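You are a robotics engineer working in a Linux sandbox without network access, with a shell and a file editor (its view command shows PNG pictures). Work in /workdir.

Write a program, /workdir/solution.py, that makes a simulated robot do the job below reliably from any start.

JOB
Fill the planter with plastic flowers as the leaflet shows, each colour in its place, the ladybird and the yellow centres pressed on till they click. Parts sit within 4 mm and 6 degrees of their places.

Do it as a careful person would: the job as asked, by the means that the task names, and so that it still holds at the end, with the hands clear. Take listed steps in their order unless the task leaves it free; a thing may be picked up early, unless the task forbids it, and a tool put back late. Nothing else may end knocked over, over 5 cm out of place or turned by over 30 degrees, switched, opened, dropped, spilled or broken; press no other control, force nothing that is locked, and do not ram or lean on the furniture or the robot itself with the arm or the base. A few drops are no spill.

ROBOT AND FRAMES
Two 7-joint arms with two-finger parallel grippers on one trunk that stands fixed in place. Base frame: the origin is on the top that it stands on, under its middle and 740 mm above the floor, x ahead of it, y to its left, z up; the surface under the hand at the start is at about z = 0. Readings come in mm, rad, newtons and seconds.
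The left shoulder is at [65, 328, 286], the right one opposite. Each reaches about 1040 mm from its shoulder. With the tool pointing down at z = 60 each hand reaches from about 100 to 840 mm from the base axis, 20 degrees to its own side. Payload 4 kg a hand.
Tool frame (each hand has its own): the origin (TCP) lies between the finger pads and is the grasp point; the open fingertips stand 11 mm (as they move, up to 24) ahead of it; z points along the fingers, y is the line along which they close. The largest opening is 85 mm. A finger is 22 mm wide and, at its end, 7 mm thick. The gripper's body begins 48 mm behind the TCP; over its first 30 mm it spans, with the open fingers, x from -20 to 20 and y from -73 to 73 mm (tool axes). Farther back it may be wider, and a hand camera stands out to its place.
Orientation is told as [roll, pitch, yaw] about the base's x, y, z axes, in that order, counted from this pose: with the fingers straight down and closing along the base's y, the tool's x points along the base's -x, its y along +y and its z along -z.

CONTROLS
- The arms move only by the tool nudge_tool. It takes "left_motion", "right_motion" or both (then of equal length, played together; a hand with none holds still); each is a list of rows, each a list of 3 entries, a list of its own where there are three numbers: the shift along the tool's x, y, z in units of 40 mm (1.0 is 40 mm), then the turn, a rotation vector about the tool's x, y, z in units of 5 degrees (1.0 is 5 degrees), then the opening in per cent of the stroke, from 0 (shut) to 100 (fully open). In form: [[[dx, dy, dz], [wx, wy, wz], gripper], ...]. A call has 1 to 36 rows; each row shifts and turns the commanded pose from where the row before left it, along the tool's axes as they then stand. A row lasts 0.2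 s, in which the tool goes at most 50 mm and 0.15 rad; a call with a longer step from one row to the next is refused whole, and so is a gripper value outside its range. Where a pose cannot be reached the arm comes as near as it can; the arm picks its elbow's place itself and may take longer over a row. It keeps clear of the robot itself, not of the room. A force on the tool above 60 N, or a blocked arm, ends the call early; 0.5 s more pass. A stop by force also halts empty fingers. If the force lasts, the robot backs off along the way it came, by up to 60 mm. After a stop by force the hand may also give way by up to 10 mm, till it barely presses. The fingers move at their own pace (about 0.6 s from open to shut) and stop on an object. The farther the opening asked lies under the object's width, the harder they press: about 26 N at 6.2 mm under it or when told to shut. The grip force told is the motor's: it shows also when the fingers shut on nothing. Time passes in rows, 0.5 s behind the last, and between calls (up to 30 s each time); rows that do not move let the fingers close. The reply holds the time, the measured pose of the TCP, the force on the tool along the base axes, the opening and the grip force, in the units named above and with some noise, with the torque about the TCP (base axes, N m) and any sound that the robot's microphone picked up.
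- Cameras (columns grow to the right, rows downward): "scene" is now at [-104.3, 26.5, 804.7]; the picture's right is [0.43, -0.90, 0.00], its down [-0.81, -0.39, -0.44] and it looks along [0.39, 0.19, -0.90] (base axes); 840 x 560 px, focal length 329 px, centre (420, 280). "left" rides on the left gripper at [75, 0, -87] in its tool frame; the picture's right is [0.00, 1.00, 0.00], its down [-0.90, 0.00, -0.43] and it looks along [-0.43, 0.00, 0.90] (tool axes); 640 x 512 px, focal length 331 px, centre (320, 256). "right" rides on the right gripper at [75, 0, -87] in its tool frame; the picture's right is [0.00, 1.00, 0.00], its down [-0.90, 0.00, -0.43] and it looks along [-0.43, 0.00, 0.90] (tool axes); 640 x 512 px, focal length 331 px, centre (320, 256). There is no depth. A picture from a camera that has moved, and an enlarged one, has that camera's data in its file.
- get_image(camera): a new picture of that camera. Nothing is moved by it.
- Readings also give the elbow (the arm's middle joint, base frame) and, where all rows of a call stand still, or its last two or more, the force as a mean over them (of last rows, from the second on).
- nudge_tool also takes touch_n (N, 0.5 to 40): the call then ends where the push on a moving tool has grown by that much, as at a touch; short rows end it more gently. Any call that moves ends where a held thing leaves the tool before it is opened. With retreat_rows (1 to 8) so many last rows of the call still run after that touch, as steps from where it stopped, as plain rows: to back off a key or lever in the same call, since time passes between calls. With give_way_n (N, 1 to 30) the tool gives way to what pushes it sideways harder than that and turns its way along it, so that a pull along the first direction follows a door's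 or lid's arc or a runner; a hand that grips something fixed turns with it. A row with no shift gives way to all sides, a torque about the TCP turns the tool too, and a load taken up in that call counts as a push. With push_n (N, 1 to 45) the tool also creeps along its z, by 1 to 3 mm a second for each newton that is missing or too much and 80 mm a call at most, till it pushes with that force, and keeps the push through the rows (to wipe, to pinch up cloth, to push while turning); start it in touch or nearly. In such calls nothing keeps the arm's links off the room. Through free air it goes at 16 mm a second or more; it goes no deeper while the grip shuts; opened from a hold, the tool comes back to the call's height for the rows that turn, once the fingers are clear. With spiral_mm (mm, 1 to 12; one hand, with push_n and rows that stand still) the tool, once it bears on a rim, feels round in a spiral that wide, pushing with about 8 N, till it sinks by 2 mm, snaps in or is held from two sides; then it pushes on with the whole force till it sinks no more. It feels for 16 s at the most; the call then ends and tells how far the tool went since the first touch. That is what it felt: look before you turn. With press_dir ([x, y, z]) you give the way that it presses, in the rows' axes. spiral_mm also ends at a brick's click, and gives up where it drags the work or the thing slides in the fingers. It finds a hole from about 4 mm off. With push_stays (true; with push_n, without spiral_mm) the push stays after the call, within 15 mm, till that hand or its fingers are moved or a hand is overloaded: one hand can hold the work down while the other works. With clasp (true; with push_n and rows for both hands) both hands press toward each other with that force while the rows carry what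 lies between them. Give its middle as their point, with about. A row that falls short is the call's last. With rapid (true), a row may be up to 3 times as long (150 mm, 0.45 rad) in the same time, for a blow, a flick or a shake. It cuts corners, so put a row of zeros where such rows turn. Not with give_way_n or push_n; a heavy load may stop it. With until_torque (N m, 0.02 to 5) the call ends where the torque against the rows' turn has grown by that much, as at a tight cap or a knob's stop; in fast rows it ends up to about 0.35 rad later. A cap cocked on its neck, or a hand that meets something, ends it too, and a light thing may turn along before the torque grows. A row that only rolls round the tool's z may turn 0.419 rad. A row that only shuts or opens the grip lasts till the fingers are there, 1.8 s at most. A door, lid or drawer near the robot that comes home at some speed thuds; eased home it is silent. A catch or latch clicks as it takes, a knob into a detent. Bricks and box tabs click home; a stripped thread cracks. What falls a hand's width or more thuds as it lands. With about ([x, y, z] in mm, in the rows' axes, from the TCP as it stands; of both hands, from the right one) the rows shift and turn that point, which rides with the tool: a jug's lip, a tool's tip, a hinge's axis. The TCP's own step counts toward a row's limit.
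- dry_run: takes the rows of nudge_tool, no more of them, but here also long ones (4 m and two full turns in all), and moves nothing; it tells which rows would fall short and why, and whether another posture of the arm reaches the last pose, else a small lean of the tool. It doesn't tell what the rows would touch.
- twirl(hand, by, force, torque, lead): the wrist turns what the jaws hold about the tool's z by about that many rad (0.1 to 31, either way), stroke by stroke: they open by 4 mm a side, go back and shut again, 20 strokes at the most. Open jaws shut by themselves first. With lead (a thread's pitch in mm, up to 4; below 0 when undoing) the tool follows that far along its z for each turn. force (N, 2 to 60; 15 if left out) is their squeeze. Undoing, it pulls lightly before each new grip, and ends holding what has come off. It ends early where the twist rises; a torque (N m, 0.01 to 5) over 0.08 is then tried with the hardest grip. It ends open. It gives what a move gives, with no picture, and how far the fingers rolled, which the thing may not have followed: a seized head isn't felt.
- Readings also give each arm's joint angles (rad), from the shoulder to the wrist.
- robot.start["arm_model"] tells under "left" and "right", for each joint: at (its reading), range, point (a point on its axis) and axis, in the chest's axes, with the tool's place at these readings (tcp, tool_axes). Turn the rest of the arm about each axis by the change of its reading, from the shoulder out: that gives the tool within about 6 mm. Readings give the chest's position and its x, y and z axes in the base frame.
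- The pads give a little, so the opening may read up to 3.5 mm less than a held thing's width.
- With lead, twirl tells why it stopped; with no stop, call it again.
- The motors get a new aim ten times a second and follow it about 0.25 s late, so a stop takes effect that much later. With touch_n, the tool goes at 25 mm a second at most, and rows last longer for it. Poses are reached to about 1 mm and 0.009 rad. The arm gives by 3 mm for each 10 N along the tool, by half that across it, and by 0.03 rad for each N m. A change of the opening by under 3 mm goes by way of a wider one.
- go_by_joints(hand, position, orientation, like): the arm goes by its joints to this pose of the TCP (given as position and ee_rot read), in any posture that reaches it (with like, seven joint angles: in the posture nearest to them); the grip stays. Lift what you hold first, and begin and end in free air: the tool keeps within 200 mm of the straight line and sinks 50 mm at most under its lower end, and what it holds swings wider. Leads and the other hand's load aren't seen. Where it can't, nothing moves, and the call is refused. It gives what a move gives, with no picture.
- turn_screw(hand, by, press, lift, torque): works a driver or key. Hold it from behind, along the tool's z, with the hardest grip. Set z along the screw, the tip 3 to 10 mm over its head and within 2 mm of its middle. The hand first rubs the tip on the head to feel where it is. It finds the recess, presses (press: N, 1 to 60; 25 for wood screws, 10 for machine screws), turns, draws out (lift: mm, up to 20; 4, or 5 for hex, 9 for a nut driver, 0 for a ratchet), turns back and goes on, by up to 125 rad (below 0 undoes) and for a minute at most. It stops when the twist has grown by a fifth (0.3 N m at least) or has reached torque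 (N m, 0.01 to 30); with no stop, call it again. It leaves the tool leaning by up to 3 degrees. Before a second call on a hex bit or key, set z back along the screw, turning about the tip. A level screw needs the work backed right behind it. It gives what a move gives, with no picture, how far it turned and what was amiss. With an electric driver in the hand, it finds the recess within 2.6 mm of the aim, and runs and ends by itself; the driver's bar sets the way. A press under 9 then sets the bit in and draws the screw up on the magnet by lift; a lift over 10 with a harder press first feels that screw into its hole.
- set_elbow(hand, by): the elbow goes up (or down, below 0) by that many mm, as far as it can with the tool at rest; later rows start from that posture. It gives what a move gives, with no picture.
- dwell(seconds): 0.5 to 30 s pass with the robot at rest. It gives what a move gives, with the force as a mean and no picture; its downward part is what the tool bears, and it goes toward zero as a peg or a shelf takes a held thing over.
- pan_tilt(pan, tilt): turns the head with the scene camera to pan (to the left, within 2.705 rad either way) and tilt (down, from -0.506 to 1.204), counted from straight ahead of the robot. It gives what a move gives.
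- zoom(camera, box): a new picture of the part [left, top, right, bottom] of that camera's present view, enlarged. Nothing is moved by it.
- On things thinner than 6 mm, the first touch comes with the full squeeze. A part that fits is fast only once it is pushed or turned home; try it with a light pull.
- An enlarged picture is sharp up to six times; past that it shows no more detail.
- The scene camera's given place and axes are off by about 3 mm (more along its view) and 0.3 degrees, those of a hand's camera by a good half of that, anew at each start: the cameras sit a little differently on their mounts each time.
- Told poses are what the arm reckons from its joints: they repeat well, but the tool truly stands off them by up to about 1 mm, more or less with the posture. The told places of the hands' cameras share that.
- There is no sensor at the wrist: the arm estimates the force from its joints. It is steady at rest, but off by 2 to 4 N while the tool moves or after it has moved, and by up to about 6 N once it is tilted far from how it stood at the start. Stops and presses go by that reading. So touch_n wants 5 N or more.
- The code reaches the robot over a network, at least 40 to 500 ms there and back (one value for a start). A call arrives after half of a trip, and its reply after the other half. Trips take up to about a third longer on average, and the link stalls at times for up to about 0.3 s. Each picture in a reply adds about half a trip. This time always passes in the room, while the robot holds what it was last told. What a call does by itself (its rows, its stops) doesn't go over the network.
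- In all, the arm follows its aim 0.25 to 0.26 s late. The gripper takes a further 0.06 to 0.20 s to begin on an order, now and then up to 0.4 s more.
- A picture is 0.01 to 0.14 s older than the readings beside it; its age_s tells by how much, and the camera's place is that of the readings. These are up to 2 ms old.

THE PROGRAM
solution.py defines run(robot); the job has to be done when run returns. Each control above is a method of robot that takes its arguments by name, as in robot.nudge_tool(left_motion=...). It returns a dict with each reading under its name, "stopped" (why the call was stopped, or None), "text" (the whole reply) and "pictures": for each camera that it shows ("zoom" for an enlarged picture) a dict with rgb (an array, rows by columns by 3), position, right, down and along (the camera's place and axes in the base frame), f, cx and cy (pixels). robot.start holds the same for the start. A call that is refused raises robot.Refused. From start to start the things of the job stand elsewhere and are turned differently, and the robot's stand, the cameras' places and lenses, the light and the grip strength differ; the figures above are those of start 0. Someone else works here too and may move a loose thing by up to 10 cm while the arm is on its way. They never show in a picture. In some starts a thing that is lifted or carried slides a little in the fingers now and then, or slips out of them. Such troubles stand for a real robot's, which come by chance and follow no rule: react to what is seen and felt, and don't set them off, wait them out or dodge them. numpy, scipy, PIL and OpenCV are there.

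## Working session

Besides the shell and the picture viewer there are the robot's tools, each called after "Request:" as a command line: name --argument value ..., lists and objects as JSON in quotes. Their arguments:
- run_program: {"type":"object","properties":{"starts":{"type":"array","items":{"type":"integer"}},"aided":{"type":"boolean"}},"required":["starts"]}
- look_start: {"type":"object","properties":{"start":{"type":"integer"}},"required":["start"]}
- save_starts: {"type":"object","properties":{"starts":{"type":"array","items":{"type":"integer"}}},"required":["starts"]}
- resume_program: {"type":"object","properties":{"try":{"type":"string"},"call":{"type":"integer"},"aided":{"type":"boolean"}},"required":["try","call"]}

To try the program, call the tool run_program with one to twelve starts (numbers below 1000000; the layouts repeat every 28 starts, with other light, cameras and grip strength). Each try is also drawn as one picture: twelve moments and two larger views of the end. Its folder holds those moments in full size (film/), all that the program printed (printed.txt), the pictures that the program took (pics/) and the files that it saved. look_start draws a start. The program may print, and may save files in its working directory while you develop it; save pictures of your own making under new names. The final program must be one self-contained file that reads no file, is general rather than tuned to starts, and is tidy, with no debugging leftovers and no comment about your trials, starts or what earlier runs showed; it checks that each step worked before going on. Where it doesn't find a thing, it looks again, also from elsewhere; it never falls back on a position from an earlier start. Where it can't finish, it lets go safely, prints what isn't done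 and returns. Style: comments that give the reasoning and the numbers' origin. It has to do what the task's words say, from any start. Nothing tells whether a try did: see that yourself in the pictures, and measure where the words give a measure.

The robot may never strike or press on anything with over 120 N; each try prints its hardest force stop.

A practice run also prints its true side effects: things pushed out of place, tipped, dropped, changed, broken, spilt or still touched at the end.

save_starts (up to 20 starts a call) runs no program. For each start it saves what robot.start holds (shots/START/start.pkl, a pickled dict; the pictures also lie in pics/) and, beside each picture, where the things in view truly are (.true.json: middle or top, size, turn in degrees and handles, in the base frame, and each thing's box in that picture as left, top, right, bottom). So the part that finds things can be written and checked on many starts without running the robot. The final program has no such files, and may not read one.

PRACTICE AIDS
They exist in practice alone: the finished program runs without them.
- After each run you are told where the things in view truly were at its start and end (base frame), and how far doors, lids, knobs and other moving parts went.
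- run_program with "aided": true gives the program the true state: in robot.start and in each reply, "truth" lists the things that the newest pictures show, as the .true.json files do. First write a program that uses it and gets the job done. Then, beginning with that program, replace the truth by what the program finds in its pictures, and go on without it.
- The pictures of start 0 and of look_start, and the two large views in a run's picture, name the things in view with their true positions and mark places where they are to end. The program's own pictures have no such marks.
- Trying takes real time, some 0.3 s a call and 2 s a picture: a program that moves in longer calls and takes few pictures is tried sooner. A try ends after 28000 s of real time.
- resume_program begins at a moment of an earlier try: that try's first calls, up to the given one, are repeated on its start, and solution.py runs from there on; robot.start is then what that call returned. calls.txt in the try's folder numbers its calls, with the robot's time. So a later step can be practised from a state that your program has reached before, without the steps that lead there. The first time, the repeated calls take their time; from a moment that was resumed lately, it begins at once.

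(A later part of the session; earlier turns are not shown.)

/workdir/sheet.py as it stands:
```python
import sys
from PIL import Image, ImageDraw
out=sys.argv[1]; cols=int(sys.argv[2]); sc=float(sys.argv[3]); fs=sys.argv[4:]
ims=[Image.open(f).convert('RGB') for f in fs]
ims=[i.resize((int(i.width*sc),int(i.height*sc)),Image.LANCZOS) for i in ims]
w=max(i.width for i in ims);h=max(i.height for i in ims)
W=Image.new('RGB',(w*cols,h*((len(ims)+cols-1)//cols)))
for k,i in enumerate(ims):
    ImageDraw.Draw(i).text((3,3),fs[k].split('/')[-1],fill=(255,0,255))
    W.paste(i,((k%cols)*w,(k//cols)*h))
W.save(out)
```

```bash
cd /workdir && cat src/i_plan.py src/j_job.py src/z_debug.py; cat build.sh V.sh P.sh L.sh
```

```text
# ---------------------------------------------------------------- choosing grips

GAP = 9.0  # the fingers open this much wider than the part
PAD = 11.0  # half a finger's width
CROWDING = {0: np.inf, 2: 12.0, 6: 4.0, 12: 1.0, 20: 0.0}  # cost of each clearance
DETOUR = 14.0  # cost of setting a part down on the way to its seat
LEANS = np.radians([0, 5, -5, 10, -10, 15, -15, 20, -20, 26, -26])
# To right a fallen part the hand leans further, until its body or its camera nears the table.
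STEEP_LEANS = np.radians([0, 15, -15, 30, -30, -40, 45, 52, 60, 68, 75])

OVER_FLOWERS = 182.0  # a part at this height clears the finished flowers

Hold = namedtuple("Hold", "arm tool width")


def is_upright(pose):
    return tilt_of(pose) < 0.1


def grips_on(part):
    """Tool poses and widths that grip the part as it lies, closing on a level line."""
    kind, pose = part.kind, part.pose
    points = carry(pose, kind.grasped)
    if math.sin(tilt_of(pose)) < 0.1:
        yaws = [bearing(pose[:3, :3] @ heading(spin)) for spin in kind.spins]
    else:
        yaws = bearing(pose[:3, 2]) + np.array([0, math.pi])
    for yaw in yaws:
        across = points @ heading(yaw + math.pi / 2)
        corner = sum(points[np.abs(across - end) < 0.3].mean(axis=0)
                     for end in (across.min(), across.max())) / 2
        corner[2] = max(kind.bottom(pose) + 2, corner[2] - (14 if is_upright(pose) else 7))
        for lean in LEANS if is_upright(pose) else STEEP_LEANS:
            # The more a pad leans, the nearer its lowest corner comes to the part's middle.
            axes, side = tool_axes(yaw, lean), math.copysign(1, lean)
            offset = side * max(PAD * (1 - abs(lean) / (math.pi / 4)), -3) * heading(yaw)
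            on_tool = [-side * PAD, 0, fingertips(np.ptp(across))]
            yield pose_of(corner + offset - axes @ on_tool, axes), np.ptp(across)


def lean_of(tool):
    return math.pi - tilt_of(tool)


class Planner:
    """Weighs the ways to bring a part to one seat, as the table is now."""

    def __init__(self, arms, table, seat, part):
        self.arms, self.table, self.seat = arms, table, seat
        self.maps = table.heights([part] + [other for other in table.seats
                                            if other.hole == seat.hole and seat.filled])
        self.seat_maps = table.heights([part] + [other for other in table.seats
                                                 if other.hole == seat.hole])
        self.weighed = {}

    @staticmethod
    def strain(arm, tool, width, maps, rise):
        """Cost of working at this pose; the arm must be able to go straight up from it."""
        if not all(arm.reaches(shifted(tool, UP * z)) for z in (-3, rise)):
            return np.inf
        room = clearance(maps, carry(tool, hand_points(round(width + GAP))))
        return CROWDING[room] + 0.4 * (arm.polar(tool)[3] / WRIST_TURN) ** 2

    def passes_stem(self, tool):
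        """Whether the tip of the seat's stem stays short of the palm or beside it."""
        seat = self.seat
        tip = carry(inverse(tool) @ self.table.planter @ seat.place, UP * seat.depth)
        return seat.kind is not COLLAR or abs(tip[0]) > 26

    def at_seat(self, arm, grip, width):
        """The cost of seating a part that is held so, and its best turn about its axis."""
        seat, options = self.seat, [(np.inf, 0.0)]
        rise = max(seat.depth + seat.kind.sight, OVER_FLOWERS - seat.place[2, 3]) + 10
        for yaw in seat.kind.alike() if arm.calibrated else []:
            tool = self.table.planter @ seat.place @ upright([0, 0, 0], yaw) @ inverse(grip)
            if lean_of(tool) < 0.82 and self.passes_stem(tool):
                # Seen along the row, the stems would hide one another.
                along = abs(tool[:3, 0] @ self.table.planter[:3, 0])
                cost = self.strain(arm, tool, width, self.seat_maps, rise)
                options.append((cost + 2 * along ** 4 + 12 * lean_of(tool), yaw))
        return min(options)

    def onward(self, hold, part):
        """The cost of what follows a grip: seating the part, or setting it down once more."""
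        grip = inverse(hold.tool) @ part.pose
        detour = DETOUR + 12 * (lean_of(grip) + 0.45 * (part.kind is COLLAR))
        if not is_upright(part.pose):
            detour += 20 + 20 * lean_of(grip)
            if part.kind not in STEMS:
                return detour
        key = hold.arm, tuple(grip[:3, 0 if part.kind.folds else 2:3].round(2).ravel())
        if key not in self.weighed:
            self.weighed[key] = self.at_seat(hold.arm, grip, hold.width)[0]
        return min(self.weighed[key], detour)

    def best_hold(self, part):
        """The cheapest way to pick the part up, and its cost."""
        options = []
        for arm, (tool, width) in itertools.product(self.arms, grips_on(part)):
            cost = self.strain(arm, tool, width, self.maps, 70) + 4 * lean_of(tool)
            cost += 0.8 if arm.parked else 0.1 * abs(arm.polar(tool)[3] - arm.polar(arm.pose)[3])
            cost += 6 * sum(tried.arm is arm and norm(tried.tool[:3, :3] - tool[:3, :3]) < 0.6
                            for tried in part.failed)
            options.append((cost, Hold(arm, tool, width)))
        best, least = None, np.inf
        for cost, hold in sorted(options, key=lambda option: option[0]):
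            if cost < least and cost + self.onward(hold, part) < least:
                best, least = hold, cost + self.onward(hold, part)
        return best, least

    def free_places(self, arm):
        """Some bare places with room all round, near the planter and the hand."""
        table = self.table
        room = cv2.distanceTransform((self.maps[20] == 0).astype(np.uint8), cv2.DIST_L2, 5) * CELL
        places = table.ground[::4, ::4].reshape(-1, 3)
        places = places[pick(room, cells_of(places)) > 25]
        costs = (np.linalg.norm(places - table.planter[:3, 3], axis=1)
                 + 0.5 * np.linalg.norm(places - arm.pose[:3, 3], axis=1)
                 - 4 * np.minimum(pick(room, cells_of(places)), 60))
        chosen = []
        for place in places[np.argsort(costs)]:
            if all(norm(place - other) > 90 for other in chosen) and table.holds(place, 90):
                chosen.append(place)
        return chosen[:10]

    def best_rest(self, arm):
        """Where and how to set down what the arm holds, so that it is easiest to go on from.
        Returns the tool's pose and the pose in which the part should come to rest."""
        kind, axis = arm.part.kind, arm.grip[:3, 2]
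        righting = math.atan2(axis[0], -axis[2])  # the lean at which the part is upright
        tipping = math.atan2(kind.radius, kind.height / 2) - 0.07  # from less, it rights itself
        hand = hand_points(round(arm.width + GAP))
        options = []
        for lean in [righting] if abs(righting) < 0.7 else STEEP_LEANS:
            tilt = abs(wrap(righting - lean))
            tool = pose_of([0, 0, 0], tool_axes(0, lean))
            held = tool @ arm.grip
            height = max(-kind.bottom(held), 2 - carry(tool, hand)[:, 2].min())
            tool[:3, 3] = -kind.middle(held) * [1, 1, 0] + UP * height
            settling = -tilt if tilt < tipping else math.pi / 2 - tilt
            axes = turn(settling * heading(bearing(held[:3, 2]) + math.pi / 2)) @ held[:3, :3]
            drop = height + kind.bottom(held) + kind.height / 2 * abs(settling)
            for (rank, place), yaw in itertools.product(enumerate(self.free_places(arm)),
                                                        np.arange(12) * math.pi / 6):
                there = upright(place, yaw)
                cost = self.strain(arm, there @ tool, arm.width, self.maps, 70)
                options.append((cost + 0.4 * rank + 0.3 * drop + 4 * tilt + 30 * (tilt > tipping),
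                                there @ tool, there @ kind.resting(axes, np.zeros(3))))
        best, least = None, np.inf
        for cost, tool, rest in sorted(options, key=lambda option: option[0])[:40]:
            if cost + 2 + 6 * (kind is COLLAR) < least:
                cost += min(self.best_hold(Part(kind, arm.part.colour, rest))[1], 200)
                if cost < least:
                    best, least = (tool, rest), cost
        if best is None:
            raise Setback("there is nowhere to set it down")
        return best


# ---------------------------------------------------------------- the job

TOUCH = 7.0  # N; the force reading wanders by up to 4 N on the move
PRESSES = (10, 14, 19, 25)  # N; the gentlest that snaps a cap on leaves it least strained
# A part is corrected at about half of what the job allows (4 mm, 6 degrees).
HEIGHT_SLACK, TURN_SLACK = 3.0, math.radians(3)
ATTEMPTS = 14


class Job:
    def __init__(self, robot):
        self.arms = [Arm(robot, "left"), Arm(robot, "right")]
        self.table = Table(self.arms)
        self.pilot = Pilot(self.arms, self.table)
        self.scout = Scout(robot, self.pilot)
        self.first_grip = self.first_fit = None

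    def planner(self, seat, part):
        return Planner(self.arms, self.table, seat, part)

    # ------------------------------------------------------------ picking up

    def choose(self, seat, part):
        hold, cost = self.planner(seat, part).best_hold(part)
        if hold is None:
            raise Setback("the fingers cannot get at it")
        log('choose', hold.arm.name, np.degrees(hold.arm.polar(hold.tool)[3:]).round(), 'cost %.1f' % cost)  #DBG
        return hold

    def approach(self, seat, part):
        """Looks at the part and at what is round it from above. Returns the arm that looked."""
        hold, _ = self.planner(seat, part).best_hold(part)
        arm = hold.arm if hold else min(self.arms, key=lambda a: norm(a.shoulder - part.middle()))
        yaw = yaw_of(hold.tool) if hold else bearing(part.middle() - arm.shoulder)
        if part.fallen:
            self.scout.examine(arm, part)
        self.pilot.hover(arm, carry(part.pose, part.kind.grasped.mean(axis=0)), yaw + math.pi)
        if is_upright(part.pose):
            self.scout.sight(arm, part, 14)
        self.scout.scan(arm, self.scout.look(arm))

    def grasp(self, seat, part):
        """Closes the fingers on the part where it is. Returns the arm."""
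        kind = part.kind
        arm, tool, width = hold = self.choose(seat, part)
        part.failed.append(hold)
        grip = inverse(tool) @ part.pose
        fingers = carry(tool, hand_points(round(width + GAP)))[:, 2].min()
        hover = UP * (carry(part.pose, kind.corners)[:, 2].max() - fingers + 18)
        arm.set_opening(width + GAP)
        self.pilot.travel(arm, shifted(tool, hover))
        if is_upright(part.pose) and not seat.filled:
            self.scout.sight(arm, part, 8)
            tool = part.pose @ inverse(grip)
            arm.move(shifted(tool, hover))
        if not arm.slide(tool, 5.0, touch_n=TOUCH) and arm.pose[2, 3] > tool[2, 3] + 2:
            raise Setback("the fingers met something")
        arm.set_opening(0)
        if abs(arm.width + 1 - width) > 4.5:
            arm.set_opening(width + GAP)
            part.fallen = True
            raise Setback("the fingers did not get hold of it")
        part.failed.pop()
        if part in self.table.parts:
            self.table.parts.remove(part)
        arm.part, arm.grip = part, inverse(arm.pose) @ part.pose
        arm.grip[1, 3] = grip[1, 3]  # the closing fingers centre it
        log('grip', arm.grip[:3, 3], arm.width)  #DBG
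        self.first_grip = self.first_fit = arm.grip
        if kind not in STEMS:
            # The closing fingers may turn it, but they do not lift or tip it.
            self.first_fit, _ = self.fit_in_hand(arm)
            spin = yaw_of(inverse(arm.grip) @ self.first_fit) if is_upright(part.pose) else 0.0
            arm.grip = self.first_grip = arm.grip @ upright([0, 0, 0], spin)
            arm.grip[1, 3] = self.first_fit[1, 3]
        return arm

    def fit_in_hand(self, arm):
        """The held part's pose in the tool's frame, as the hand camera shows it."""
        kind = arm.part.kind
        view = self.scout.look(arm, carry(arm.pose @ self.first_grip, kind.corners), 10)
        pose = view.tool @ self.first_grip
        closing, axis = view.tool[:3, 1], pose[:3, 2]
        doubt = [0.3, 0.5, 4, 0.01, 0.06, 0] if kind in STEMS else [1, 0.5, 2, 0.01, 0.06, 0.15]
        pose, share = refine([view], kind, pose, doubt, reach=6.0,
                             axes=np.column_stack([np.cross(closing, axis), closing, axis]),
                             pivot=UP * kind.grasped[:, 2].mean())
        if kind is LADYBIRD:
            pose, _ = face_ladybird(view, pose)
        log_fit('hold', view, kind, pose, share)  #DBG
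        return inverse(view.tool) @ pose, share

    def check_hold(self, arm):
        """Follows the part if it slides in the fingers; returns how far it has since the last
        check. Only the change from the first picture counts, so errors of the model cancel."""
        if arm.has_dropped():
            raise Setback("it slipped out of the fingers")
        seen, share = self.fit_in_hand(arm)
        before, arm.grip = arm.grip, seen @ inverse(self.first_fit) @ self.first_grip
        corners = arm.part.kind.corners
        slid = [np.linalg.norm(carry(arm.grip, corners) - carry(grip, corners), axis=1).max()
                for grip in (before, self.first_grip)]
        log('   in hand', (arm.grip[:3, 3] - self.first_grip[:3, 3]).round(2), np.degrees(turn_vector(arm.grip[:3, :3] @ self.first_grip[:3, :3].T)).round(1), np.round(slid, 1), 'share %.2f' % share, arm.width)  #DBG
        if share < TRUST or (arm.part.kind not in STEMS and slid[1] > 5):
            arm.part.fallen = True
            raise Setback("it has slid too far in the fingers")
        return slid[0]

    # ------------------------------------------------------------ setting down

    def release(self, arm):
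        part, arm.part = arm.part, None
        part.pose = arm.pose @ arm.grip
        arm.set_opening(arm.width + GAP)
        return part

    def unload(self, arm, seat):
        """Sets down what the hand holds, or looks for it if it has slipped out."""
        if arm.has_dropped():
            self.scout.lost = self.release(arm)
            log('DROPPED', pp(self.scout.lost.pose))  #DBG
            self.pilot.hover(arm, self.scout.lost.middle() * [1, 1, 0], yaw_of(arm.pose) + math.pi, 300)
            arm.set_opening(STROKE)
            self.scout.scan(arm, self.scout.look(arm))
        elif arm.part:
            tool, rest = self.planner(seat, arm.part).best_rest(arm)
            log('SET DOWN', pp(rest), np.degrees(arm.polar(tool)[3:]).round())  #DBG
            self.pilot.travel(arm, shifted(tool, UP * 20))
            arm.slide(shifted(tool, UP * -0.5), 2.5, touch_n=TOUCH)
            part = self.release(arm)
            part.fallen |= not is_upright(part.pose)
            part.pose = rest
            self.table.enter(part)
            arm.move(shifted(arm.aim, UP * 60), 10.0)

    # ------------------------------------------------------------ fitting

    def sight_seat(self, arm, seat):
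        """Where the hole, the peg or the stem's tip is, seen past the part in the hand."""
        planter = self.table.planter
        entry = carry(planter @ seat.place, UP * seat.depth)
        view = self.scout.look(arm, entry, 20)
        view.hide(seat.kind.pieces, view.tool @ arm.grip)
        if seat.kind in STEMS:
            place = spot_dark(view, HOLE, carry(planter, HOLES[seat.hole]), 9)
            log_fit('hole', view, HOLE, upright(entry if place is None else place), place is not None)  #DBG
        elif seat.kind is LADYBIRD:
            place = spot_dark(view, PEG, carry(planter, PEG_AT), 9)
            log_fit('peg', view, PEG, upright(entry if place is None else place), place is not None)  #DBG
        else:
            # A stem leans by up to a degree in its hole, so only its top tells where to aim.
            stem = seat.stem
            above = stem.height - (6 if seat.kind is CENTRE else 26)
            pose, _ = locate(view, view.colour("greenish"), stem.pieces,
                             upright(entry - UP * stem.height), 9, grain=0.8, above=above)
            pose, share = refine([view], stem, pose, [2, 2, 0, 0, 0, 0], reach=1.5,
                                 above=max(above, stem.height - 12), spacing=0.4)
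            log_fit('tip', view, stem, pose, share)  #DBG
            place = pose[:3, 3] if share > TRUST else None
        if place is None:
            raise Setback("its seat cannot be made out")
        return np.array([*place[:2], entry[2] - seat.depth])

    def seated_tool(self, arm, seat, yaw):
        """The tool's pose with the part that it holds in its seat."""
        return self.table.planter @ seat.place @ upright([0, 0, 0], yaw) @ inverse(arm.grip)

    def put(self, arm, seat, yaw):
        """Carries the part to its seat, aims it by sight and pushes it home."""
        def viewpoint():
            tool = shifted(self.seated_tool(arm, seat, yaw), UP * seat.depth)
            return shifted(tool, -seat.kind.sight * tool[:3, 2])

        lift = max(OVER_FLOWERS - seat.kind.bottom(viewpoint() @ arm.grip), 0)
        self.pilot.travel(arm, shifted(viewpoint(), UP * lift))
        self.check_hold(arm)
        self.scout.track_planter(arm)
        self.pilot.travel(arm, shifted(viewpoint(), UP * lift))
        arm.move(viewpoint())
        offset = self.sight_seat(arm, seat) - (self.table.planter @ seat.place)[:3, 3]
        for _ in range(3):
            home = shifted(self.seated_tool(arm, seat, yaw), offset)
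            arm.settle(shifted(home, UP * (seat.depth + 6)), arm.grip[:3, 3])
            if self.check_hold(arm) < 1.0:
                break
        self.push_home(arm, seat, home[2, 3])

    def push_home(self, arm, seat, height):
        """Lowers the tool to this height, feeling for the way in, and lets go there."""
        def short():
            return arm.pose[2, 3] - height

        def press(force, **options):
            arm.rest(4, push_n=force, press_dir=(-arm.pose[2, :3]).tolist(), **options)
            arm.aim = pose_of(arm.pose[:3, 3], arm.aim[:3, :3])
            log('pressed', force, options, 'short %.1f' % short(), arm.sounds)  #DBG

        def snapped():
            return arm.sounds.rfind("snap") > arm.sounds.rfind("pop")

        arm.sounds = "snap" * seat.home
        # A touch on the lead-in eases once the part has slid down it, so it is simply tried again.
        for _ in range(3):
            arm.slide(shifted(arm.aim, UP * (height - 1 - arm.aim[2, 3])), 2.5, touch_n=TOUCH)
            log('lowered: short %.1f' % short(), arm.sounds, 'touch' * bool(arm.stopped), (arm.pose[:3, :3].T @ ((arm.pose - arm.aim)[:3, 3] * [1, 1, 0])).round(1), (arm.force @ arm.pose[:3, :3]).round(1))  #DBG
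            if short() < HEIGHT_SLACK or arm.has_dropped():
                break
        else:
            press(8, spiral_mm=4)
            arm.slide(shifted(arm.aim, UP * (-1 - short())), 2.5, touch_n=TOUCH)
            if short() > HEIGHT_SLACK + 1.5 and not snapped():
                arm.move(shifted(arm.aim, UP * (seat.depth + 25 - short())), 5.0)
                raise Setback("it would not go in")
        for force in PRESSES if seat.kind in SNAPS else ():
            if not snapped() and not arm.has_dropped():
                press(force)
        self.release(arm)
        seat.filled, seat.home = True, seat.kind not in SNAPS or snapped()
        arm.move(shifted(arm.aim, UP * {COLLAR: 20, TALL: 70, SHORT: 70}.get(seat.kind, 45)), 10.0)

    def inspect(self, arm, seat):
        """Measures the seated part from where the hand is. Returns it if it needs correcting."""
        kind, goal = seat.kind, self.table.planter @ seat.place
        view = self.scout.look(arm, carry(goal, kind.corners), 14)
        if kind in (COLLAR, HEAD):
            view.hide([lathe([(4.5, kind.height), (4.5, seat.depth)])], goal)
        pose, trust = spot(view, kind, seat.colour, goal, 9)
        log_fit('placed', view, kind, pose, trust)  #DBG
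        log('   off', pp(inverse(goal) @ pose), 'trust %.2f' % trust)  #DBG
        if trust < TRUST:
            seat.filled = seat.home = False
            self.scout.lost = Part(kind, seat.colour, goal)
            raise Setback("it is not in its seat")
        twist = wrap(yaw_of(pose) - yaw_of(goal), 2 * math.pi / kind.folds) if kind.folds else 0.0
        seat.checked = seat.home and abs(twist) < TURN_SLACK and apart(pose, goal) < 5
        return Part(kind, seat.colour, pose)

    def correct(self, seat, part):
        """Grips the part again in its seat, turns it true and pushes it home."""
        log('CORRECT', seat)  #DBG
        arm = self.grasp(seat, part)
        tools = [self.seated_tool(arm, seat, yaw) for yaw in seat.kind.alike()]
        tool = min(tools, key=lambda pose: norm(pose[:3, :3] - arm.pose[:3, :3]))
        if seat.kind.folds:
            arm.slide(shifted(tool, (arm.pose @ arm.grip - tool @ arm.grip)[:3, 3]))
        self.push_home(arm, seat, tool[2, 3])
        return arm

    def attempt(self, seat):
        """One go at the seat, from whatever state the last one left."""
        for arm in self.arms:
            self.unload(arm, seat)
        if not seat.filled:
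            part = self.scout.find(seat)
            self.approach(seat, part)
            arm = self.grasp(seat, part)
            standing = is_upright(part.pose)
            arm.move(shifted(arm.aim, UP * (55 if part.kind in STEMS else 30)), 12.0)
            cost, yaw = self.planner(seat, part).at_seat(arm, arm.grip, arm.width)
            if cost == np.inf or not (standing or part.kind in STEMS):
                return  # the next attempt sets it down where it can be gripped better
            self.put(arm, seat, yaw)
        else:
            arm = min(self.arms, key=lambda a: (not a.calibrated, a.parked))
            self.pilot.hover(arm, carry(self.table.planter @ seat.place, UP * seat.kind.height),
                             yaw_of(self.table.planter) + math.pi / 2, 120)
            self.scout.track_planter(arm)
        part = self.inspect(arm, seat)
        if not seat.checked:
            self.inspect(self.correct(seat, part), seat)

    def build(self):
        self.pilot.clear_view()
        self.scout.survey()
        log_table(self)  #DBG
        for arm in self.arms:
            self.scout.calibrate(arm)
        for seat in self.table.seats:
            log('=====', seat)  #DBG
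            for _ in range(ATTEMPTS):
                log_state(self)  #DBG
                try:
                    self.attempt(seat)
                except Setback as setback:
                    log('SETBACK', setback)  #DBG
                if seat.checked:
                    break
            else:
                print("Not done:", seat)
                break
        for arm in self.arms:
            self.pilot.park(arm)
        log_end(self)  #DBG


def run(robot):
    Job(robot).build()


import os, sys, traceback, pickle, time
np.set_printoptions(suppress=True, precision=2, linewidth=200)
LOG = open('log.txt', 'w'); COUNT = [0]; T0 = time.time()
os.makedirs('dbg', exist_ok=True)
def log(*a): print(*a, file=LOG, flush=True)
def pp(T): return '%s yaw %.1f tilt %.1f' % (T[:3, 3].round(2), np.degrees(yaw_of(T)), np.degrees(tilt_of(T)))
def log_reply(arm, r):
    n = arm.name; st = [f.name for f in traceback.extract_stack()[-7:-2]]
    extra = [l for l in r['text'].split('\n') if l.split(':')[0] not in r or 'sound' in l or 'heard' in l]
    log('  .', n[0], r['time'], '>'.join(s for s in st if s not in ('play', 'run', 'build', '<module>', '_run_code', 'slide')), r[n + '_position'], r[n + '_ee_rot'], 'F', r[n + '_ft_force'], 'w', r[n + '_grip_width'], r[n + '_finger_force'], 'q3', r[n + '_joint angles'][2], (r['stopped'] or '')[:110], extra or '')
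def log_fit(tag, view, kind, pose, share):
    COUNT[0] += 1; pieces = getattr(kind, 'pieces', kind)
    log('#%d' % COUNT[0], tag, getattr(kind, 'name', ''), pp(pose), 'share %.2f' % share)
    im = view.rgb.astype(np.uint8).copy(); im[(view.hidden > 0) & (np.indices(view.hidden.shape).sum(0) % 8 == 0)] = (0, 160, 255)
    p, n = outline(view, pieces, pose, 1.0)
    for u in view.project(carry(pose, p)): cv2.circle(im, (int(u[0] * 8), int(u[1] * 8)), 10, (255, 0, 255), -1, cv2.LINE_AA, 3)
    cv2.putText(im, '%s %.2f' % (tag, share), (5, 40), 0, .8, (255, 255, 0), 2)
    cv2.imwrite('dbg_%03d.jpg' % COUNT[0], im[..., ::-1])
def log_table(job):
    t = job.table
    log('planter', pp(t.planter), 'leaflet', pp(t.leaflet), [s.colour for s in sorted(t.seats[9::2], key=lambda s: s.hole)])
    for p in t.parts: log('  ', p.colour, p.kind.name, pp(p.pose))
    h = t.heights(margins=[2])[2]
    cv2.imwrite('map_%03d.png' % COUNT[0], cv2.applyColorMap(np.clip(np.sqrt(h) * 14, 0, 255).astype(np.uint8), cv2.COLORMAP_JET)[::-1, ::-1])
def log_state(job): pass
def log_end(job):
    sc = job.scout; sc.robot.pan_tilt(pan=float(bearing(job.table.planter[:3, 3] + [160, 0, 0])), tilt=1.0)
    r = sc.robot.get_image(camera='scene'); sc.look(sc.scene)
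    v = sc.look(sc.scene, carry(job.table.planter, block((-150, 150), (-30, 30), (0, 160))), 10)
    cv2.imwrite('end.jpg', v.rgb.astype(np.uint8)[..., ::-1]); log_table(job); log('real time', time.time() - T0)
    T = r.get('truth')
    if T:
        pickle.dump(T, open('truth_end.pkl', 'wb'))
_run = run
def run(robot):
    try: _run(robot)
    except Exception as e:
        log(traceback.format_exc()); print('CRASH', repr(e))
#!/bin/bash
# ./build.sh -> solution.py with logging; ./build.sh final -> clean
cd /workdir
if [ "$1" = final ]; then cat src/[a-y]_*.py | grep -v '#DBG' > solution.py; else cat src/[a-z]_*.py $1 > solution.py; fi
python3 -m py_compile solution.py
#!/bin/bash
# V.sh run from-pattern -> condensed log
R=$(./L.sh $1); sed -n "/${2:-=====}/,\$p" $R/log.txt | grep -v '^ *File\|^    [ a-z~]\|travel>' | sed 's/stopped in row \([0-9]*\) ([a-z]* hand): the force on the tool changed.*commanded/TOUCH/; s/np.float64//g; s/ q3 [-0-9.]*//' | cut -c1-${3:-170}
#!/bin/bash
# P.sh run cols scale n1 n2 ... -> pics/a.png of those dbg pictures
R=$(./L.sh $1); C=$2; S=$3; shift 3; F=""; for n in "$@"; do F="$F $R/dbg_$(printf %03d $n).jpg"; done; python3 sheet.py pics/a.png $C $S $F
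#!/bin/bash
# L.sh [run] -> path of log
ls -d runs/${1:-}* | tail -1
```

```bash
cd /workdir && ./P.sh 015 3 0.7 93 105 111 117 133 91 && ./V.sh 015 'leaf collar of flower 1' | head -120
```

```text
===== teal leaf collar of flower 1
#79 sight leaf collar [296.36 225.83  -0.12] yaw -14.1 tilt 0.0 share 0.99
choose right [-81.   0.] cost 19.5
  . r 412.1 attempt>grasp>set_opening>rest [293.2, 231.5, 157.5] [0.002, -0.002, 2.899] F [0.8, 2.1, 1.6] w 29.6 0.0  
#80 sight leaf collar [296.01 225.27  -0.48] yaw -14.1 tilt 0.0 share 0.99
  . r 415.7 attempt>grasp>move [296.3, 225.8, 55.3] [0.002, -0.002, 2.899] F [2.0, 0.8, -1.3] w 29.6 0.0  
  . r 417.5 attempt>grasp [296.0, 225.1, 25.1] [0.002, -0.002, 2.899] F [0.4, 0.9, 1.2] w 29.6 0.1  
  . r 418.5 attempt>grasp>set_opening>rest [296.0, 225.0, 25.2] [0.003, -0.002, 2.899] F [1.1, 1.4, 1.8] w 20.0 26.0  
grip [-0.01  0.   25.68] 20.0
#81 hold leaf collar [296.18 224.12   0.13] yaw -14.1 tilt 0.6 share 0.96
  . r 420.1 attempt>move [296.6, 225.6, 56.3] [0.002, -0.002, 2.899] F [2.2, 0.0, 1.2] w 20.0 25.3  
SET DOWN [275.98 212.     0.03] yaw 89.9 tilt 0.2 [22. -0.]
  . r 430.2 attempt>unload [275.6, 211.9, 25.6] [0.0, 0.0, -1.574] F [1.4, 2.8, 3.2] w 20.0 25.8  
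  . r 431.2 unload>release>set_opening>rest [275.6, 211.8, 25.5] [0.0, 0.0, -1.574] F [1.4, 2.9, 2.8] w 28.9 0.1  
  . r 433.1 attempt>unload>move [275.7, 211.8, 85.5] [0.0, 0.002, -1.574] F [2.3, 0.5, -0.9] w 28.9 0.2  
#82 sight leaf collar [276.03 211.59  -0.05] yaw 89.5 tilt 0.2 share 1.00
choose right [ 17. -26.] cost 8.6
  . r 437.6 attempt>grasp>set_opening>rest [275.6, 212.0, 157.3] [0.0, 0.0, -1.574] F [1.4, 0.9, 0.4] w 28.9 0.0  
#83 sight leaf collar [276.33 210.61  -0.56] yaw 89.5 tilt 0.2 share 1.00
  . r 444.0 attempt>grasp>move [276.2, 215.9, 58.1] [-0.002, -0.452, -1.579] F [3.4, 1.1, 0.0] w 28.9 0.1  
  . r 445.8 attempt>grasp [276.2, 215.9, 27.7] [-0.002, -0.454, -1.58] F [4.1, 0.3, -1.2] w 28.9 0.0  
  . r 446.8 attempt>grasp>set_opening>rest [276.3, 216.1, 27.9] [-0.002, -0.452, -1.579] F [4.3, -0.2, -0.2] w 20.0 25.7  
grip [ 7.49 -0.02 28.  ] 20.0
#84 hold leaf collar [276.29 210.49  -0.64] yaw 89.6 tilt 0.1 share 1.00
  . r 448.4 attempt>move [276.4, 215.5, 58.2] [-0.002, -0.452, -1.579] F [4.1, 0.7, 1.0] w 20.0 26.1  
#85 hold leaf collar [105.67 159.7  219.33] yaw 168.1 tilt 0.0 share 1.00
   in hand [-0.26  0.09 -0.09] [ -5.1  -0.6 -10.3] [6.2 6.2] share 1.00 19.6
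SETBACK it has slid too far in the fingers
SET DOWN [260.01 212.     0.01] yaw 101.7 tilt 0.0 [ 16. -25.]
  . r 477.7 attempt>unload [259.3, 217.6, 28.3] [0.0, -0.445, -1.571] F [5.2, 0.6, 2.6] w 18.9 25.8  
  . r 478.9 unload>release>set_opening>rest [259.5, 217.5, 27.0] [0.002, -0.445, -1.571] F [2.8, 1.9, -1.0] w 28.1 0.1  
  . r 480.8 attempt>unload>move [259.6, 217.4, 87.4] [0.002, -0.445, -1.571] F [5.8, 0.1, 1.2] w 28.1 0.0  
  . r 482.2 approach>examine>set_opening>rest [259.6, 217.2, 86.6] [0.002, -0.445, -1.571] F [5.3, 1.2, 0.3] w 85.1 0.0  
   fallen [((1.79), 0, 0), ((1.66), 1, -1), ((1.65), 2, -1), ((1.43), 180, 0), ((1.37), 177, -2)]
#86 examine leaf collar [259.89 212.7   -0.13] yaw 104.9 tilt 0.0 share 0.90
#87 examine leaf collar [259.89 212.7   -0.13] yaw 104.9 tilt 0.0 share 0.90
#88 sight leaf collar [259.62 213.36  -0.15] yaw 104.8 tilt 0.0 share 0.99
choose right [ 28. -26.] cost 8.6
  . r 501.1 attempt>grasp>set_opening>rest [260.0, 213.1, 157.0] [0.0, -0.002, -1.368] F [0.4, 0.3, 0.3] w 29.6 0.0  
#89 sight leaf collar [259.73 212.74  -0.94] yaw 104.9 tilt 0.0 share 1.00
  . r 507.8 attempt>grasp>move [258.3, 218.3, 58.0] [0.003, -0.452, -1.312] F [4.2, -0.1, 1.1] w 29.6 0.0  
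  . r 509.6 attempt>grasp [258.3, 218.2, 27.5] [0.003, -0.452, -1.312] F [2.8, 2.1, -0.1] w 29.6 0.1  
  . r 510.7 attempt>grasp>set_opening>rest [258.5, 218.1, 28.3] [0.003, -0.452, -1.312] F [1.8, 4.0, 0.0] w 20.0 25.6  
grip [ 7.83  0.   28.71] 20.0
#90 hold leaf collar [259.91 212.53  -0.6 ] yaw 104.8 tilt 0.0 share 1.00
  . r 512.2 attempt>move [257.9, 218.3, 58.2] [0.003, -0.452, -1.312] F [3.2, 1.2, -1.4] w 20.0 25.6  
#91 hold leaf collar [105.51 159.46 219.64] yaw 157.0 tilt 0.0 share 1.00
   in hand [-0.11  0.03  0.08] [-0.1 -0.1 -0.1] [0.2 0.2] share 1.00 20.0
#92 planter  [236.73  92.47   0.  ] yaw -23.3 tilt 0.0 share 0.99
  . r 527.0 attempt>put>move [97.5, 163.0, 248.4] [0.0, -0.451, -0.412] F [2.9, 0.3, -1.0] w 20.0 25.5  
#93 tip tall stem [134.28 147.22  12.  ] yaw 0.0 tilt 0.0 share 0.66
  . r 529.0 put>settle>move [129.4, 149.3, 190.7] [0.0, -0.451, -0.412] F [3.6, 1.4, 0.4] w 20.0 25.9  
#94 hold leaf collar [134.6  146.56 161.69] yaw 156.6 tilt 0.0 share 1.00
   in hand [-0.13  0.01  0.13] [-0.1 -0.1 -0.2] [0.1 0.2] share 1.00 20.0
  . r 532.6 attempt>put>push_home [129.4, 149.7, 165.5] [0.0, -0.451, -0.412] F [3.9, -0.1, 0.1] w 20.0 25.9 TOUCH pose now  
lowered: short 66.2  touch [-0.1  0.6  0. ] [-3.3  1.5  1.5]
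  . r 534.0 attempt>put>push_home [129.5, 149.9, 165.5] [0.005, -0.448, -0.414] F [3.3, 0.3, -0.5] w 20.0 26.0 TOUCH pose now l 
lowered: short 66.2  touch [-0.1  0.8  0.1] [-2.4  1.6  1.7]
  . r 535.3 attempt>put>push_home [129.6, 149.2, 164.7] [0.003, -0.45, -0.414] F [3.6, 1.1, 0.6] w 20.0 25.4 TOUCH pose now l 
lowered: short 65.4  touch [-0.4  0.2  0.2] [-2.8  2.5  0.7]
  . r 556.5 put>push_home>press>rest [128.7, 149.7, 97.0] [0.002, -0.45, -0.402] F [2.2, 1.6, 9.2] w 20.0 26.1  
pressed 8 {'spiral_mm': 4} short -2.3 
  . r 557.3 attempt>put>push_home [129.0, 149.4, 97.1] [0.0, -0.449, -0.41] F [2.8, 1.0, 4.3] w 20.0 25.1  
  . r 559.0 push_home>release>set_opening>rest [128.8, 149.3, 97.1] [-0.002, -0.451, -0.41] F [3.2, -0.4, -1.2] w 28.9 0.0  
  . r 560.0 put>push_home>move [129.4, 149.3, 115.1] [0.0, -0.449, -0.41] F [4.0, 0.2, -1.8] w 28.9 0.1  
  . r 560.8 put>push_home>move [129.2, 150.3, 118.2] [0.0, -0.45, -0.41] F [2.6, 2.1, 0.2] w 28.9 0.0  
#95 placed leaf collar [134.77 146.29  69.47] yaw -22.9 tilt 0.0 share 0.99
   off [ 5.07 -0.81 -0.53] yaw 0.3 tilt 0.0 trust 0.99
CORRECT teal leaf collar of flower 1
choose right [ 61. -26.] cost 8.7
  . r 562.3 correct>grasp>set_opening>rest [129.3, 150.2, 118.1] [-0.002, -0.45, -0.41] F [2.3, 2.9, 0.5] w 28.9 0.0  
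  . r 566.6 attempt>correct>grasp [129.4, 147.7, 97.0] [0.0, -0.45, -0.401] F [2.2, 2.7, -0.5] w 28.9 0.1  
  . r 567.7 correct>grasp>set_opening>rest [129.3, 147.8, 97.4] [0.0, -0.45, -0.401] F [1.6, 1.3, 0.1] w 20.0 26.3  
grip [ 7.08 -0.   27.6 ] 20.0
#96 hold leaf collar [134.47 145.24  69.55] yaw -22.8 tilt 0.4 share 0.79
  . r 568.9 attempt>correct [129.2, 147.8, 97.3] [0.0, -0.45, -0.412] F [4.3, 0.5, 0.1] w 20.0 25.8  
  . r 569.7 attempt>correct>push_home [129.2, 147.8, 97.3] [0.0, -0.45, -0.41] F [4.8, 0.3, 0.9] w 20.0 25.5  
lowered: short -0.6 snap  [ 0.1 -0.1 -0. ] [-4.2  2.2  1.1]
  . r 570.7 push_home>release>set_opening>rest [129.2, 147.7, 96.2] [-0.002, -0.45, -0.41] F [4.3, 0.8, -1.2] w 29.2 0.0  
  . r 571.7 correct>push_home>move [128.7, 147.9, 116.5] [0.0, -0.451, -0.412] F [4.1, 0.3, 0.1] w 29.2 0.0  
#97 placed leaf collar [134.97 146.05  69.58] yaw -23.5 tilt 0.0 share 1.00
   off [ 5.35 -0.95 -0.42] yaw -0.3 tilt 0.0 trust 1.00
#98 planter  [239.69  90.54   0.  ] yaw -23.4 tilt 0.0 share 0.98
#99 placed leaf collar [134.44 146.24  69.83] yaw -23.7 tilt 0.0 share 0.99
   off [ 1.28 -0.73 -0.17] yaw -0.3 tilt 0.0 trust 0.99
===== teal leaf collar of flower 3
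#100 sight leaf collar [364.26 353.38   0.03] yaw 71.8 tilt 0.0 share 0.97
choose right [ 7. 26.] cost 8.7
  . r 599.0 attempt>grasp>set_opening>rest [341.6, 314.3, 157.7] [-0.002, 0.0, -1.88] F [2.3, 1.7, 0.4] w 28.9 0.1  
#101 sight leaf collar [363.86 353.32  -0.06] yaw 71.8 tilt 0.0 share 0.97
  . r 605.2 attempt>grasp>move [362.5, 348.3, 58.5] [0.002, 0.45, -1.887] F [1.4, 1.1, 3.2] w 28.9 0.0  
  . r 607.1 attempt>grasp [361.9, 348.2, 27.7] [0.002, 0.45, -1.887] F [0.7, 0.3, 1.6] w 28.9 0.0  
  . r 608.3 attempt>grasp>set_opening>rest [362.1, 348.4, 28.2] [0.002, 0.45, -1.887] F [0.6, 0.7, 0.7] w 20.0 25.8  
grip [-7.59 -0.   27.72] 20.0
#102 hold leaf collar [364.25 353.18  -0.71] yaw 71.8 tilt 0.0 share 0.97
  . r 609.8 attempt>move [362.1, 347.6, 58.9] [0.002, 0.45, -1.887] F [2.1, 0.5, 0.7] w 20.0 25.6  
#103 hold leaf collar [270.75  86.58 218.33] yaw 156.8 tilt 0.7 share 0.99
   in hand [ 0.22 -0.02 -0.35] [ 0.  -0.6 -0.1] [0.7 0.7] share 0.99 20.0
#104 planter  [240.82  89.61   0.  ] yaw -23.3 tilt 0.0 share 1.00
  . r 627.7 attempt>put>move [278.3, 83.7, 246.3] [0.004, 0.461, -0.405] F [-0.9, 3.5, 1.8] w 20.0 26.1  
#105 tip tall stem [244.78  98.79  12.  ] yaw 0.0 tilt 0.0 share 0.00
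SETBACK its seat cannot be made out
SET DOWN [179.99 -12.01   0.01] yaw 150.1 tilt 0.0 [105.  26.]
  . r 639.1 attempt>unload [184.7, -15.1, 28.0] [-0.002, 0.457, -0.521] F [1.0, 0.6, 3.0] w 20.0 25.9  
  . r 640.1 unload>release>set_opening>rest [184.8, -15.1, 28.0] [-0.002, 0.457, -0.529] F [1.3, 0.6, 2.2] w 28.9 0.1  
  . r 641.9 attempt>unload>move [185.1, -15.8, 87.7] [-0.002, 0.457, -0.529] F [2.3, 0.9, 1.2] w 28.9 0.1  
#106 sight leaf collar [179.54 -12.02  -0.04] yaw 150.2 tilt 0.0 share 0.99
choose right [105.  26.] cost 9.0
  . r 652.2 attempt>grasp>set_opening>rest [179.9, -12.0, 157.3] [-0.004, 0.002, -1.049] F [2.1, 0.8, 1.4] w 28.9 0.1  
#107 sight leaf collar [179.23 -12.47   0.05] yaw 150.5 tilt 0.0 share 0.97
  . r 660.9 attempt>grasp>move [184.2, -14.5, 58.4] [-0.004, 0.454, -0.517] F [1.9, 3.0, 0.7] w 28.9 0.0  
  . r 662.7 attempt>grasp [184.3, -15.3, 28.5] [-0.004, 0.454, -0.517] F [1.9, 2.1, 2.4] w 28.9 0.0  
  . r 663.7 attempt>grasp>set_opening>rest [184.4, -15.3, 28.4] [-0.002, 0.454, -0.517] F [1.1, 1.6, 2.5] w 20.0 26.4  
grip [-7.14 -0.01 28.07] 20.0
#108 hold leaf collar [179.26 -13.15  -0.42] yaw 150.3 tilt 1.2 share 0.99
  . r 665.2 attempt>move [184.2, -15.5, 58.8] [-0.002, 0.454, -0.517] F [1.3, 1.1, 2.9] w 20.0 25.9  
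#109 hold leaf collar [216.87 110.37 219.05] yaw -18.0 tilt 0.5 share 0.94
   in hand [-0.21 -0.01 -0.74] [ 2.2  0.5 -4.9] [3.1 3.1] share 0.94 20.0
#110 planter  [240.66  90.64   0.  ] yaw -23.3 tilt 0.0 share 1.00
  . r 688.0 attempt>put>move [214.2, 116.4, 247.4] [-0.004, 0.443, 2.643] F [3.6, 0.0, -0.8] w 20.0 25.8  
```

View /workdir/pics/a.png

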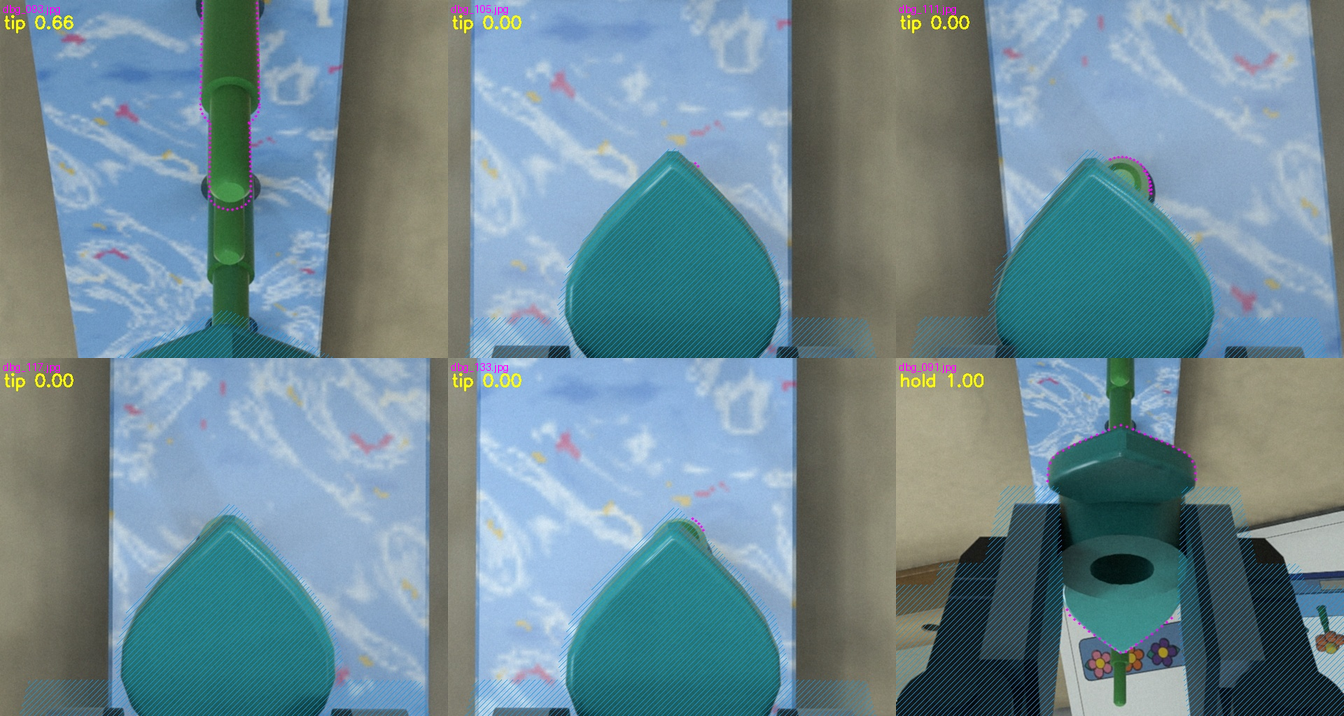

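```bash
cd /workdir && cat dev/sub.py && nproc && ls runs && ./V.sh 015 'tall stem of flower 1' | head -60
```

```text
def sub(f,*pairs):
    s=open(f).read()
    for a,b in pairs:
        assert a in s,(f,a); s=s.replace(a,b)
    open(f,'w').write(s)
def between(f,a,b,new):
    s=open(f).read(); i=s.index(a); j=s.index(b,i) if b else len(s); open(f,'w').write(s[:i]+new+s[j:])
2
002_start1
004_start3
005_start2
006_start2
007_start2
008_start0
008_start1
008_start10
008_start11
008_start2
008_start3
008_start4
008_start5
008_start6
008_start7
008_start8
008_start9
009_start4
010_start4
011_start4
012_start4
013_start4
014_start0
015_start0
===== green tall stem of flower 1
#57 sight tall stem [ 463.59 -140.64    5.85] yaw 0.0 tilt 0.0 share 0.80
choose right [-115.    0.] cost 1.4
  . r 277.2 attempt>grasp>set_opening>rest [459.7, -132.5, 256.8] [-0.002, -0.002, -2.618] F [2.5, 0.8, 0.6] w 17.8 0.0  
#58 sight tall stem [ 463.32 -139.87    5.66] yaw 0.0 tilt 0.0 share 0.99
  . r 286.7 attempt>grasp>move [463.1, -139.7, 192.0] [-0.002, 0.0, 1.569] F [2.5, 3.2, 0.6] w 17.8 0.1  
  . r 290.3 attempt>grasp [463.4, -140.1, 117.4] [-0.002, 0.0, 1.569] F [2.0, -0.8, 2.0] w 17.8 0.1  
  . r 291.5 attempt>grasp>set_opening>rest [463.3, -140.1, 117.4] [-0.002, 0.0, 1.569] F [1.1, -1.5, 1.9] w 8.9 26.2  
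grip [ -0.23   0.   111.74] 8.9
  . r 293.1 attempt>move [462.8, -139.6, 172.7] [-0.002, 0.0, 1.569] F [0.3, 1.3, 3.1] w 8.9 25.4  
#59 hold tall stem [134.24 147.56 182.47] yaw 156.8 tilt 0.0 share 0.97
   in hand [-0.48  0.13 -0.63] [ 0.2 -0.2 -0. ] [0.9 0.9] share 0.97 8.9
#60 planter  [238.06  92.42   0.  ] yaw -23.4 tilt 0.0 share 1.00
  . r 304.9 attempt>put>move [131.4, 149.1, 196.7] [0.003, 0.0, -1.976] F [1.8, 3.8, 1.7] w 8.9 25.7  
#61 hole  [131.99 147.48  38.4 ] yaw 0.0 tilt 0.0 share 1.00
  . r 306.5 put>settle>move [131.8, 147.9, 157.0] [0.003, -0.002, -1.976] F [3.1, 1.2, 1.3] w 8.9 26.2  
  . r 307.3 attempt>put>settle [131.6, 148.5, 162.4] [0.003, 0.0, -1.976] F [1.2, 1.7, 0.4] w 8.9 25.7  
  . r 308.3 attempt>put>settle [132.8, 148.3, 156.7] [0.003, -0.002, -1.976] F [1.6, 0.0, 2.8] w 8.9 26.2  
  . r 309.1 attempt>put>settle [130.8, 148.7, 162.2] [0.003, 0.0, -1.976] F [0.3, 0.2, 1.4] w 8.9 25.4  
  . r 310.1 attempt>put>settle [131.1, 148.8, 157.3] [0.003, -0.002, -1.976] F [1.5, -0.4, 1.2] w 8.9 25.9  
  . r 310.9 attempt>put>settle [132.1, 148.8, 162.0] [0.003, 0.0, -1.976] F [2.8, 0.8, 0.9] w 8.9 25.6  
  . r 311.9 attempt>put>settle [132.2, 147.9, 156.8] [0.003, -0.002, -1.976] F [1.7, 1.6, -0.1] w 8.9 25.7  
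  . r 312.8 attempt>put>settle [131.9, 149.5, 162.5] [0.003, 0.0, -1.976] F [0.3, 1.0, 0.3] w 8.9 25.6  
  . r 313.8 attempt>put>settle [131.9, 149.3, 156.9] [0.003, -0.002, -1.976] F [1.8, 2.4, 1.5] w 8.9 25.4  
#62 hold tall stem [132.19 148.45  46.5 ] yaw 156.8 tilt 0.0 share 0.91
   in hand [-0.07  0.11 -0.81] [ 0.2  0.1 -0. ] [0.5 1. ] share 0.91 8.9
  . r 317.6 attempt>put>push_home [132.0, 148.8, 123.1] [0.003, -0.002, -1.976] F [-0.5, -0.6, 3.0] w 8.9 25.7  
lowered: short -0.0   [-0.1  0.4  0. ] [-0.8 -0.2 -3. ]
  . r 318.6 push_home>release>set_opening>rest [132.1, 148.6, 121.9] [0.0, 0.002, -1.981] F [0.5, 1.0, 1.6] w 17.8 0.0  
  . r 320.6 put>push_home>move [131.7, 148.9, 192.9] [0.0, 0.003, -1.981] F [2.4, 1.5, 1.2] w 17.8 0.1  
#63 placed tall stem [132.01 147.82  11.81] yaw -23.4 tilt 0.0 share 0.94
   off [ 0.68 -1.17 -0.19] yaw 0.0 tilt 0.0 trust 0.94
===== green tall stem of flower 3
#64 sight tall stem [ 462.07 -186.52    5.91] yaw 0.0 tilt 0.0 share 0.73
choose right [-5.  0.] cost 0.0
  . r 329.3 attempt>grasp>set_opening>rest [458.4, -178.1, 257.2] [-0.002, -0.002, -2.88] F [0.3, 1.0, -0.5] w 17.8 0.0  
#65 sight tall stem [ 461.7  -186.41    5.79] yaw 0.0 tilt 0.0 share 0.89
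  . r 331.8 attempt>grasp>move [462.3, -186.5, 192.4] [-0.002, -0.002, -2.88] F [2.0, 0.6, 0.0] w 17.8 0.1  
  . r 335.6 attempt>grasp [461.4, -186.7, 117.4] [-0.002, -0.002, -2.88] F [1.8, 1.6, 0.5] w 17.8 0.0  
  . r 336.7 attempt>grasp>set_opening>rest [461.5, -186.7, 117.4] [-0.002, -0.002, -2.88] F [2.1, 1.1, 0.3] w 8.9 25.6  
grip [  0.5    0.   111.61] 8.9
  . r 338.3 attempt>move [461.0, -186.8, 172.4] [-0.002, -0.002, -2.88] F [0.8, 0.2, 0.5] w 8.9 25.6  
#66 hold tall stem [242.6  101.48 182.7 ] yaw 51.6 tilt 0.4 share 0.99
   in hand [ 0.09  0.07 -0.44] [ 0.2  0.2 -0. ] [0.9 0.9] share 0.99 8.9
#67 planter  [238.73  92.42   0.  ] yaw -23.3 tilt 0.0 share 1.00
  . r 347.2 attempt>put>move [242.2, 101.8, 195.6] [0.002, -0.007, -1.977] F [1.5, 0.5, 0.0] w 8.9 25.5  
#68 hole  [242.66 100.51  38.4 ] yaw 0.0 tilt 0.0 share 1.00
  . r 348.8 put>settle>move [242.3, 100.3, 157.2] [0.002, -0.007, -1.979] F [1.9, 1.0, -0.3] w 8.9 25.5  
  . r 349.6 attempt>put>settle [242.2, 101.4, 162.4] [0.002, -0.007, -1.978] F [1.5, 0.8, -0.7] w 8.9 25.7  
  . r 350.6 attempt>put>settle [242.0, 101.4, 157.2] [0.002, -0.009, -1.978] F [0.5, -0.2, 1.1] w 8.9 25.8  
  . r 351.4 attempt>put>settle [243.5, 100.3, 162.5] [0.002, -0.007, -1.978] F [2.0, 0.5, 0.9] w 8.9 26.1  
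  . r 352.4 attempt>put>settle [243.5, 100.3, 156.9] [0.002, -0.009, -1.978] F [1.5, 1.3, 0.2] w 8.9 25.8  
  . r 353.2 attempt>put>settle [242.1, 101.2, 162.6] [0.002, -0.007, -1.978] F [3.0, 2.0, 1.3] w 8.9 25.6  
  . r 354.3 attempt>put>settle [241.8, 100.8, 157.1] [0.002, -0.009, -1.978] F [1.6, 0.7, 3.1] w 8.9 26.0  
  . r 355.1 attempt>put>settle [243.3, 101.2, 163.0] [0.002, -0.007, -1.978] F [1.9, 2.0, 3.3] w 8.9 25.3  
  . r 356.1 attempt>put>settle [243.3, 101.7, 157.3] [0.002, -0.007, -1.978] F [1.7, 0.3, 2.6] w 8.9 25.5  
#69 hold tall stem [243.59 101.27  45.86] yaw 51.6 tilt 0.0 share 0.91
   in hand [ 0.48 -0.06 -0.19] [ 0.3  0.4 -0. ] [0.5 0.8] share 0.91 8.9
  . r 359.9 attempt>put>push_home [242.7, 101.6, 123.4] [0.0, -0.009, -1.978] F [0.0, 0.8, 3.0] w 8.9 26.3  
lowered: short 0.2   [-0.  -0.2  0. ] [ 0.7 -0.3 -3. ]
```

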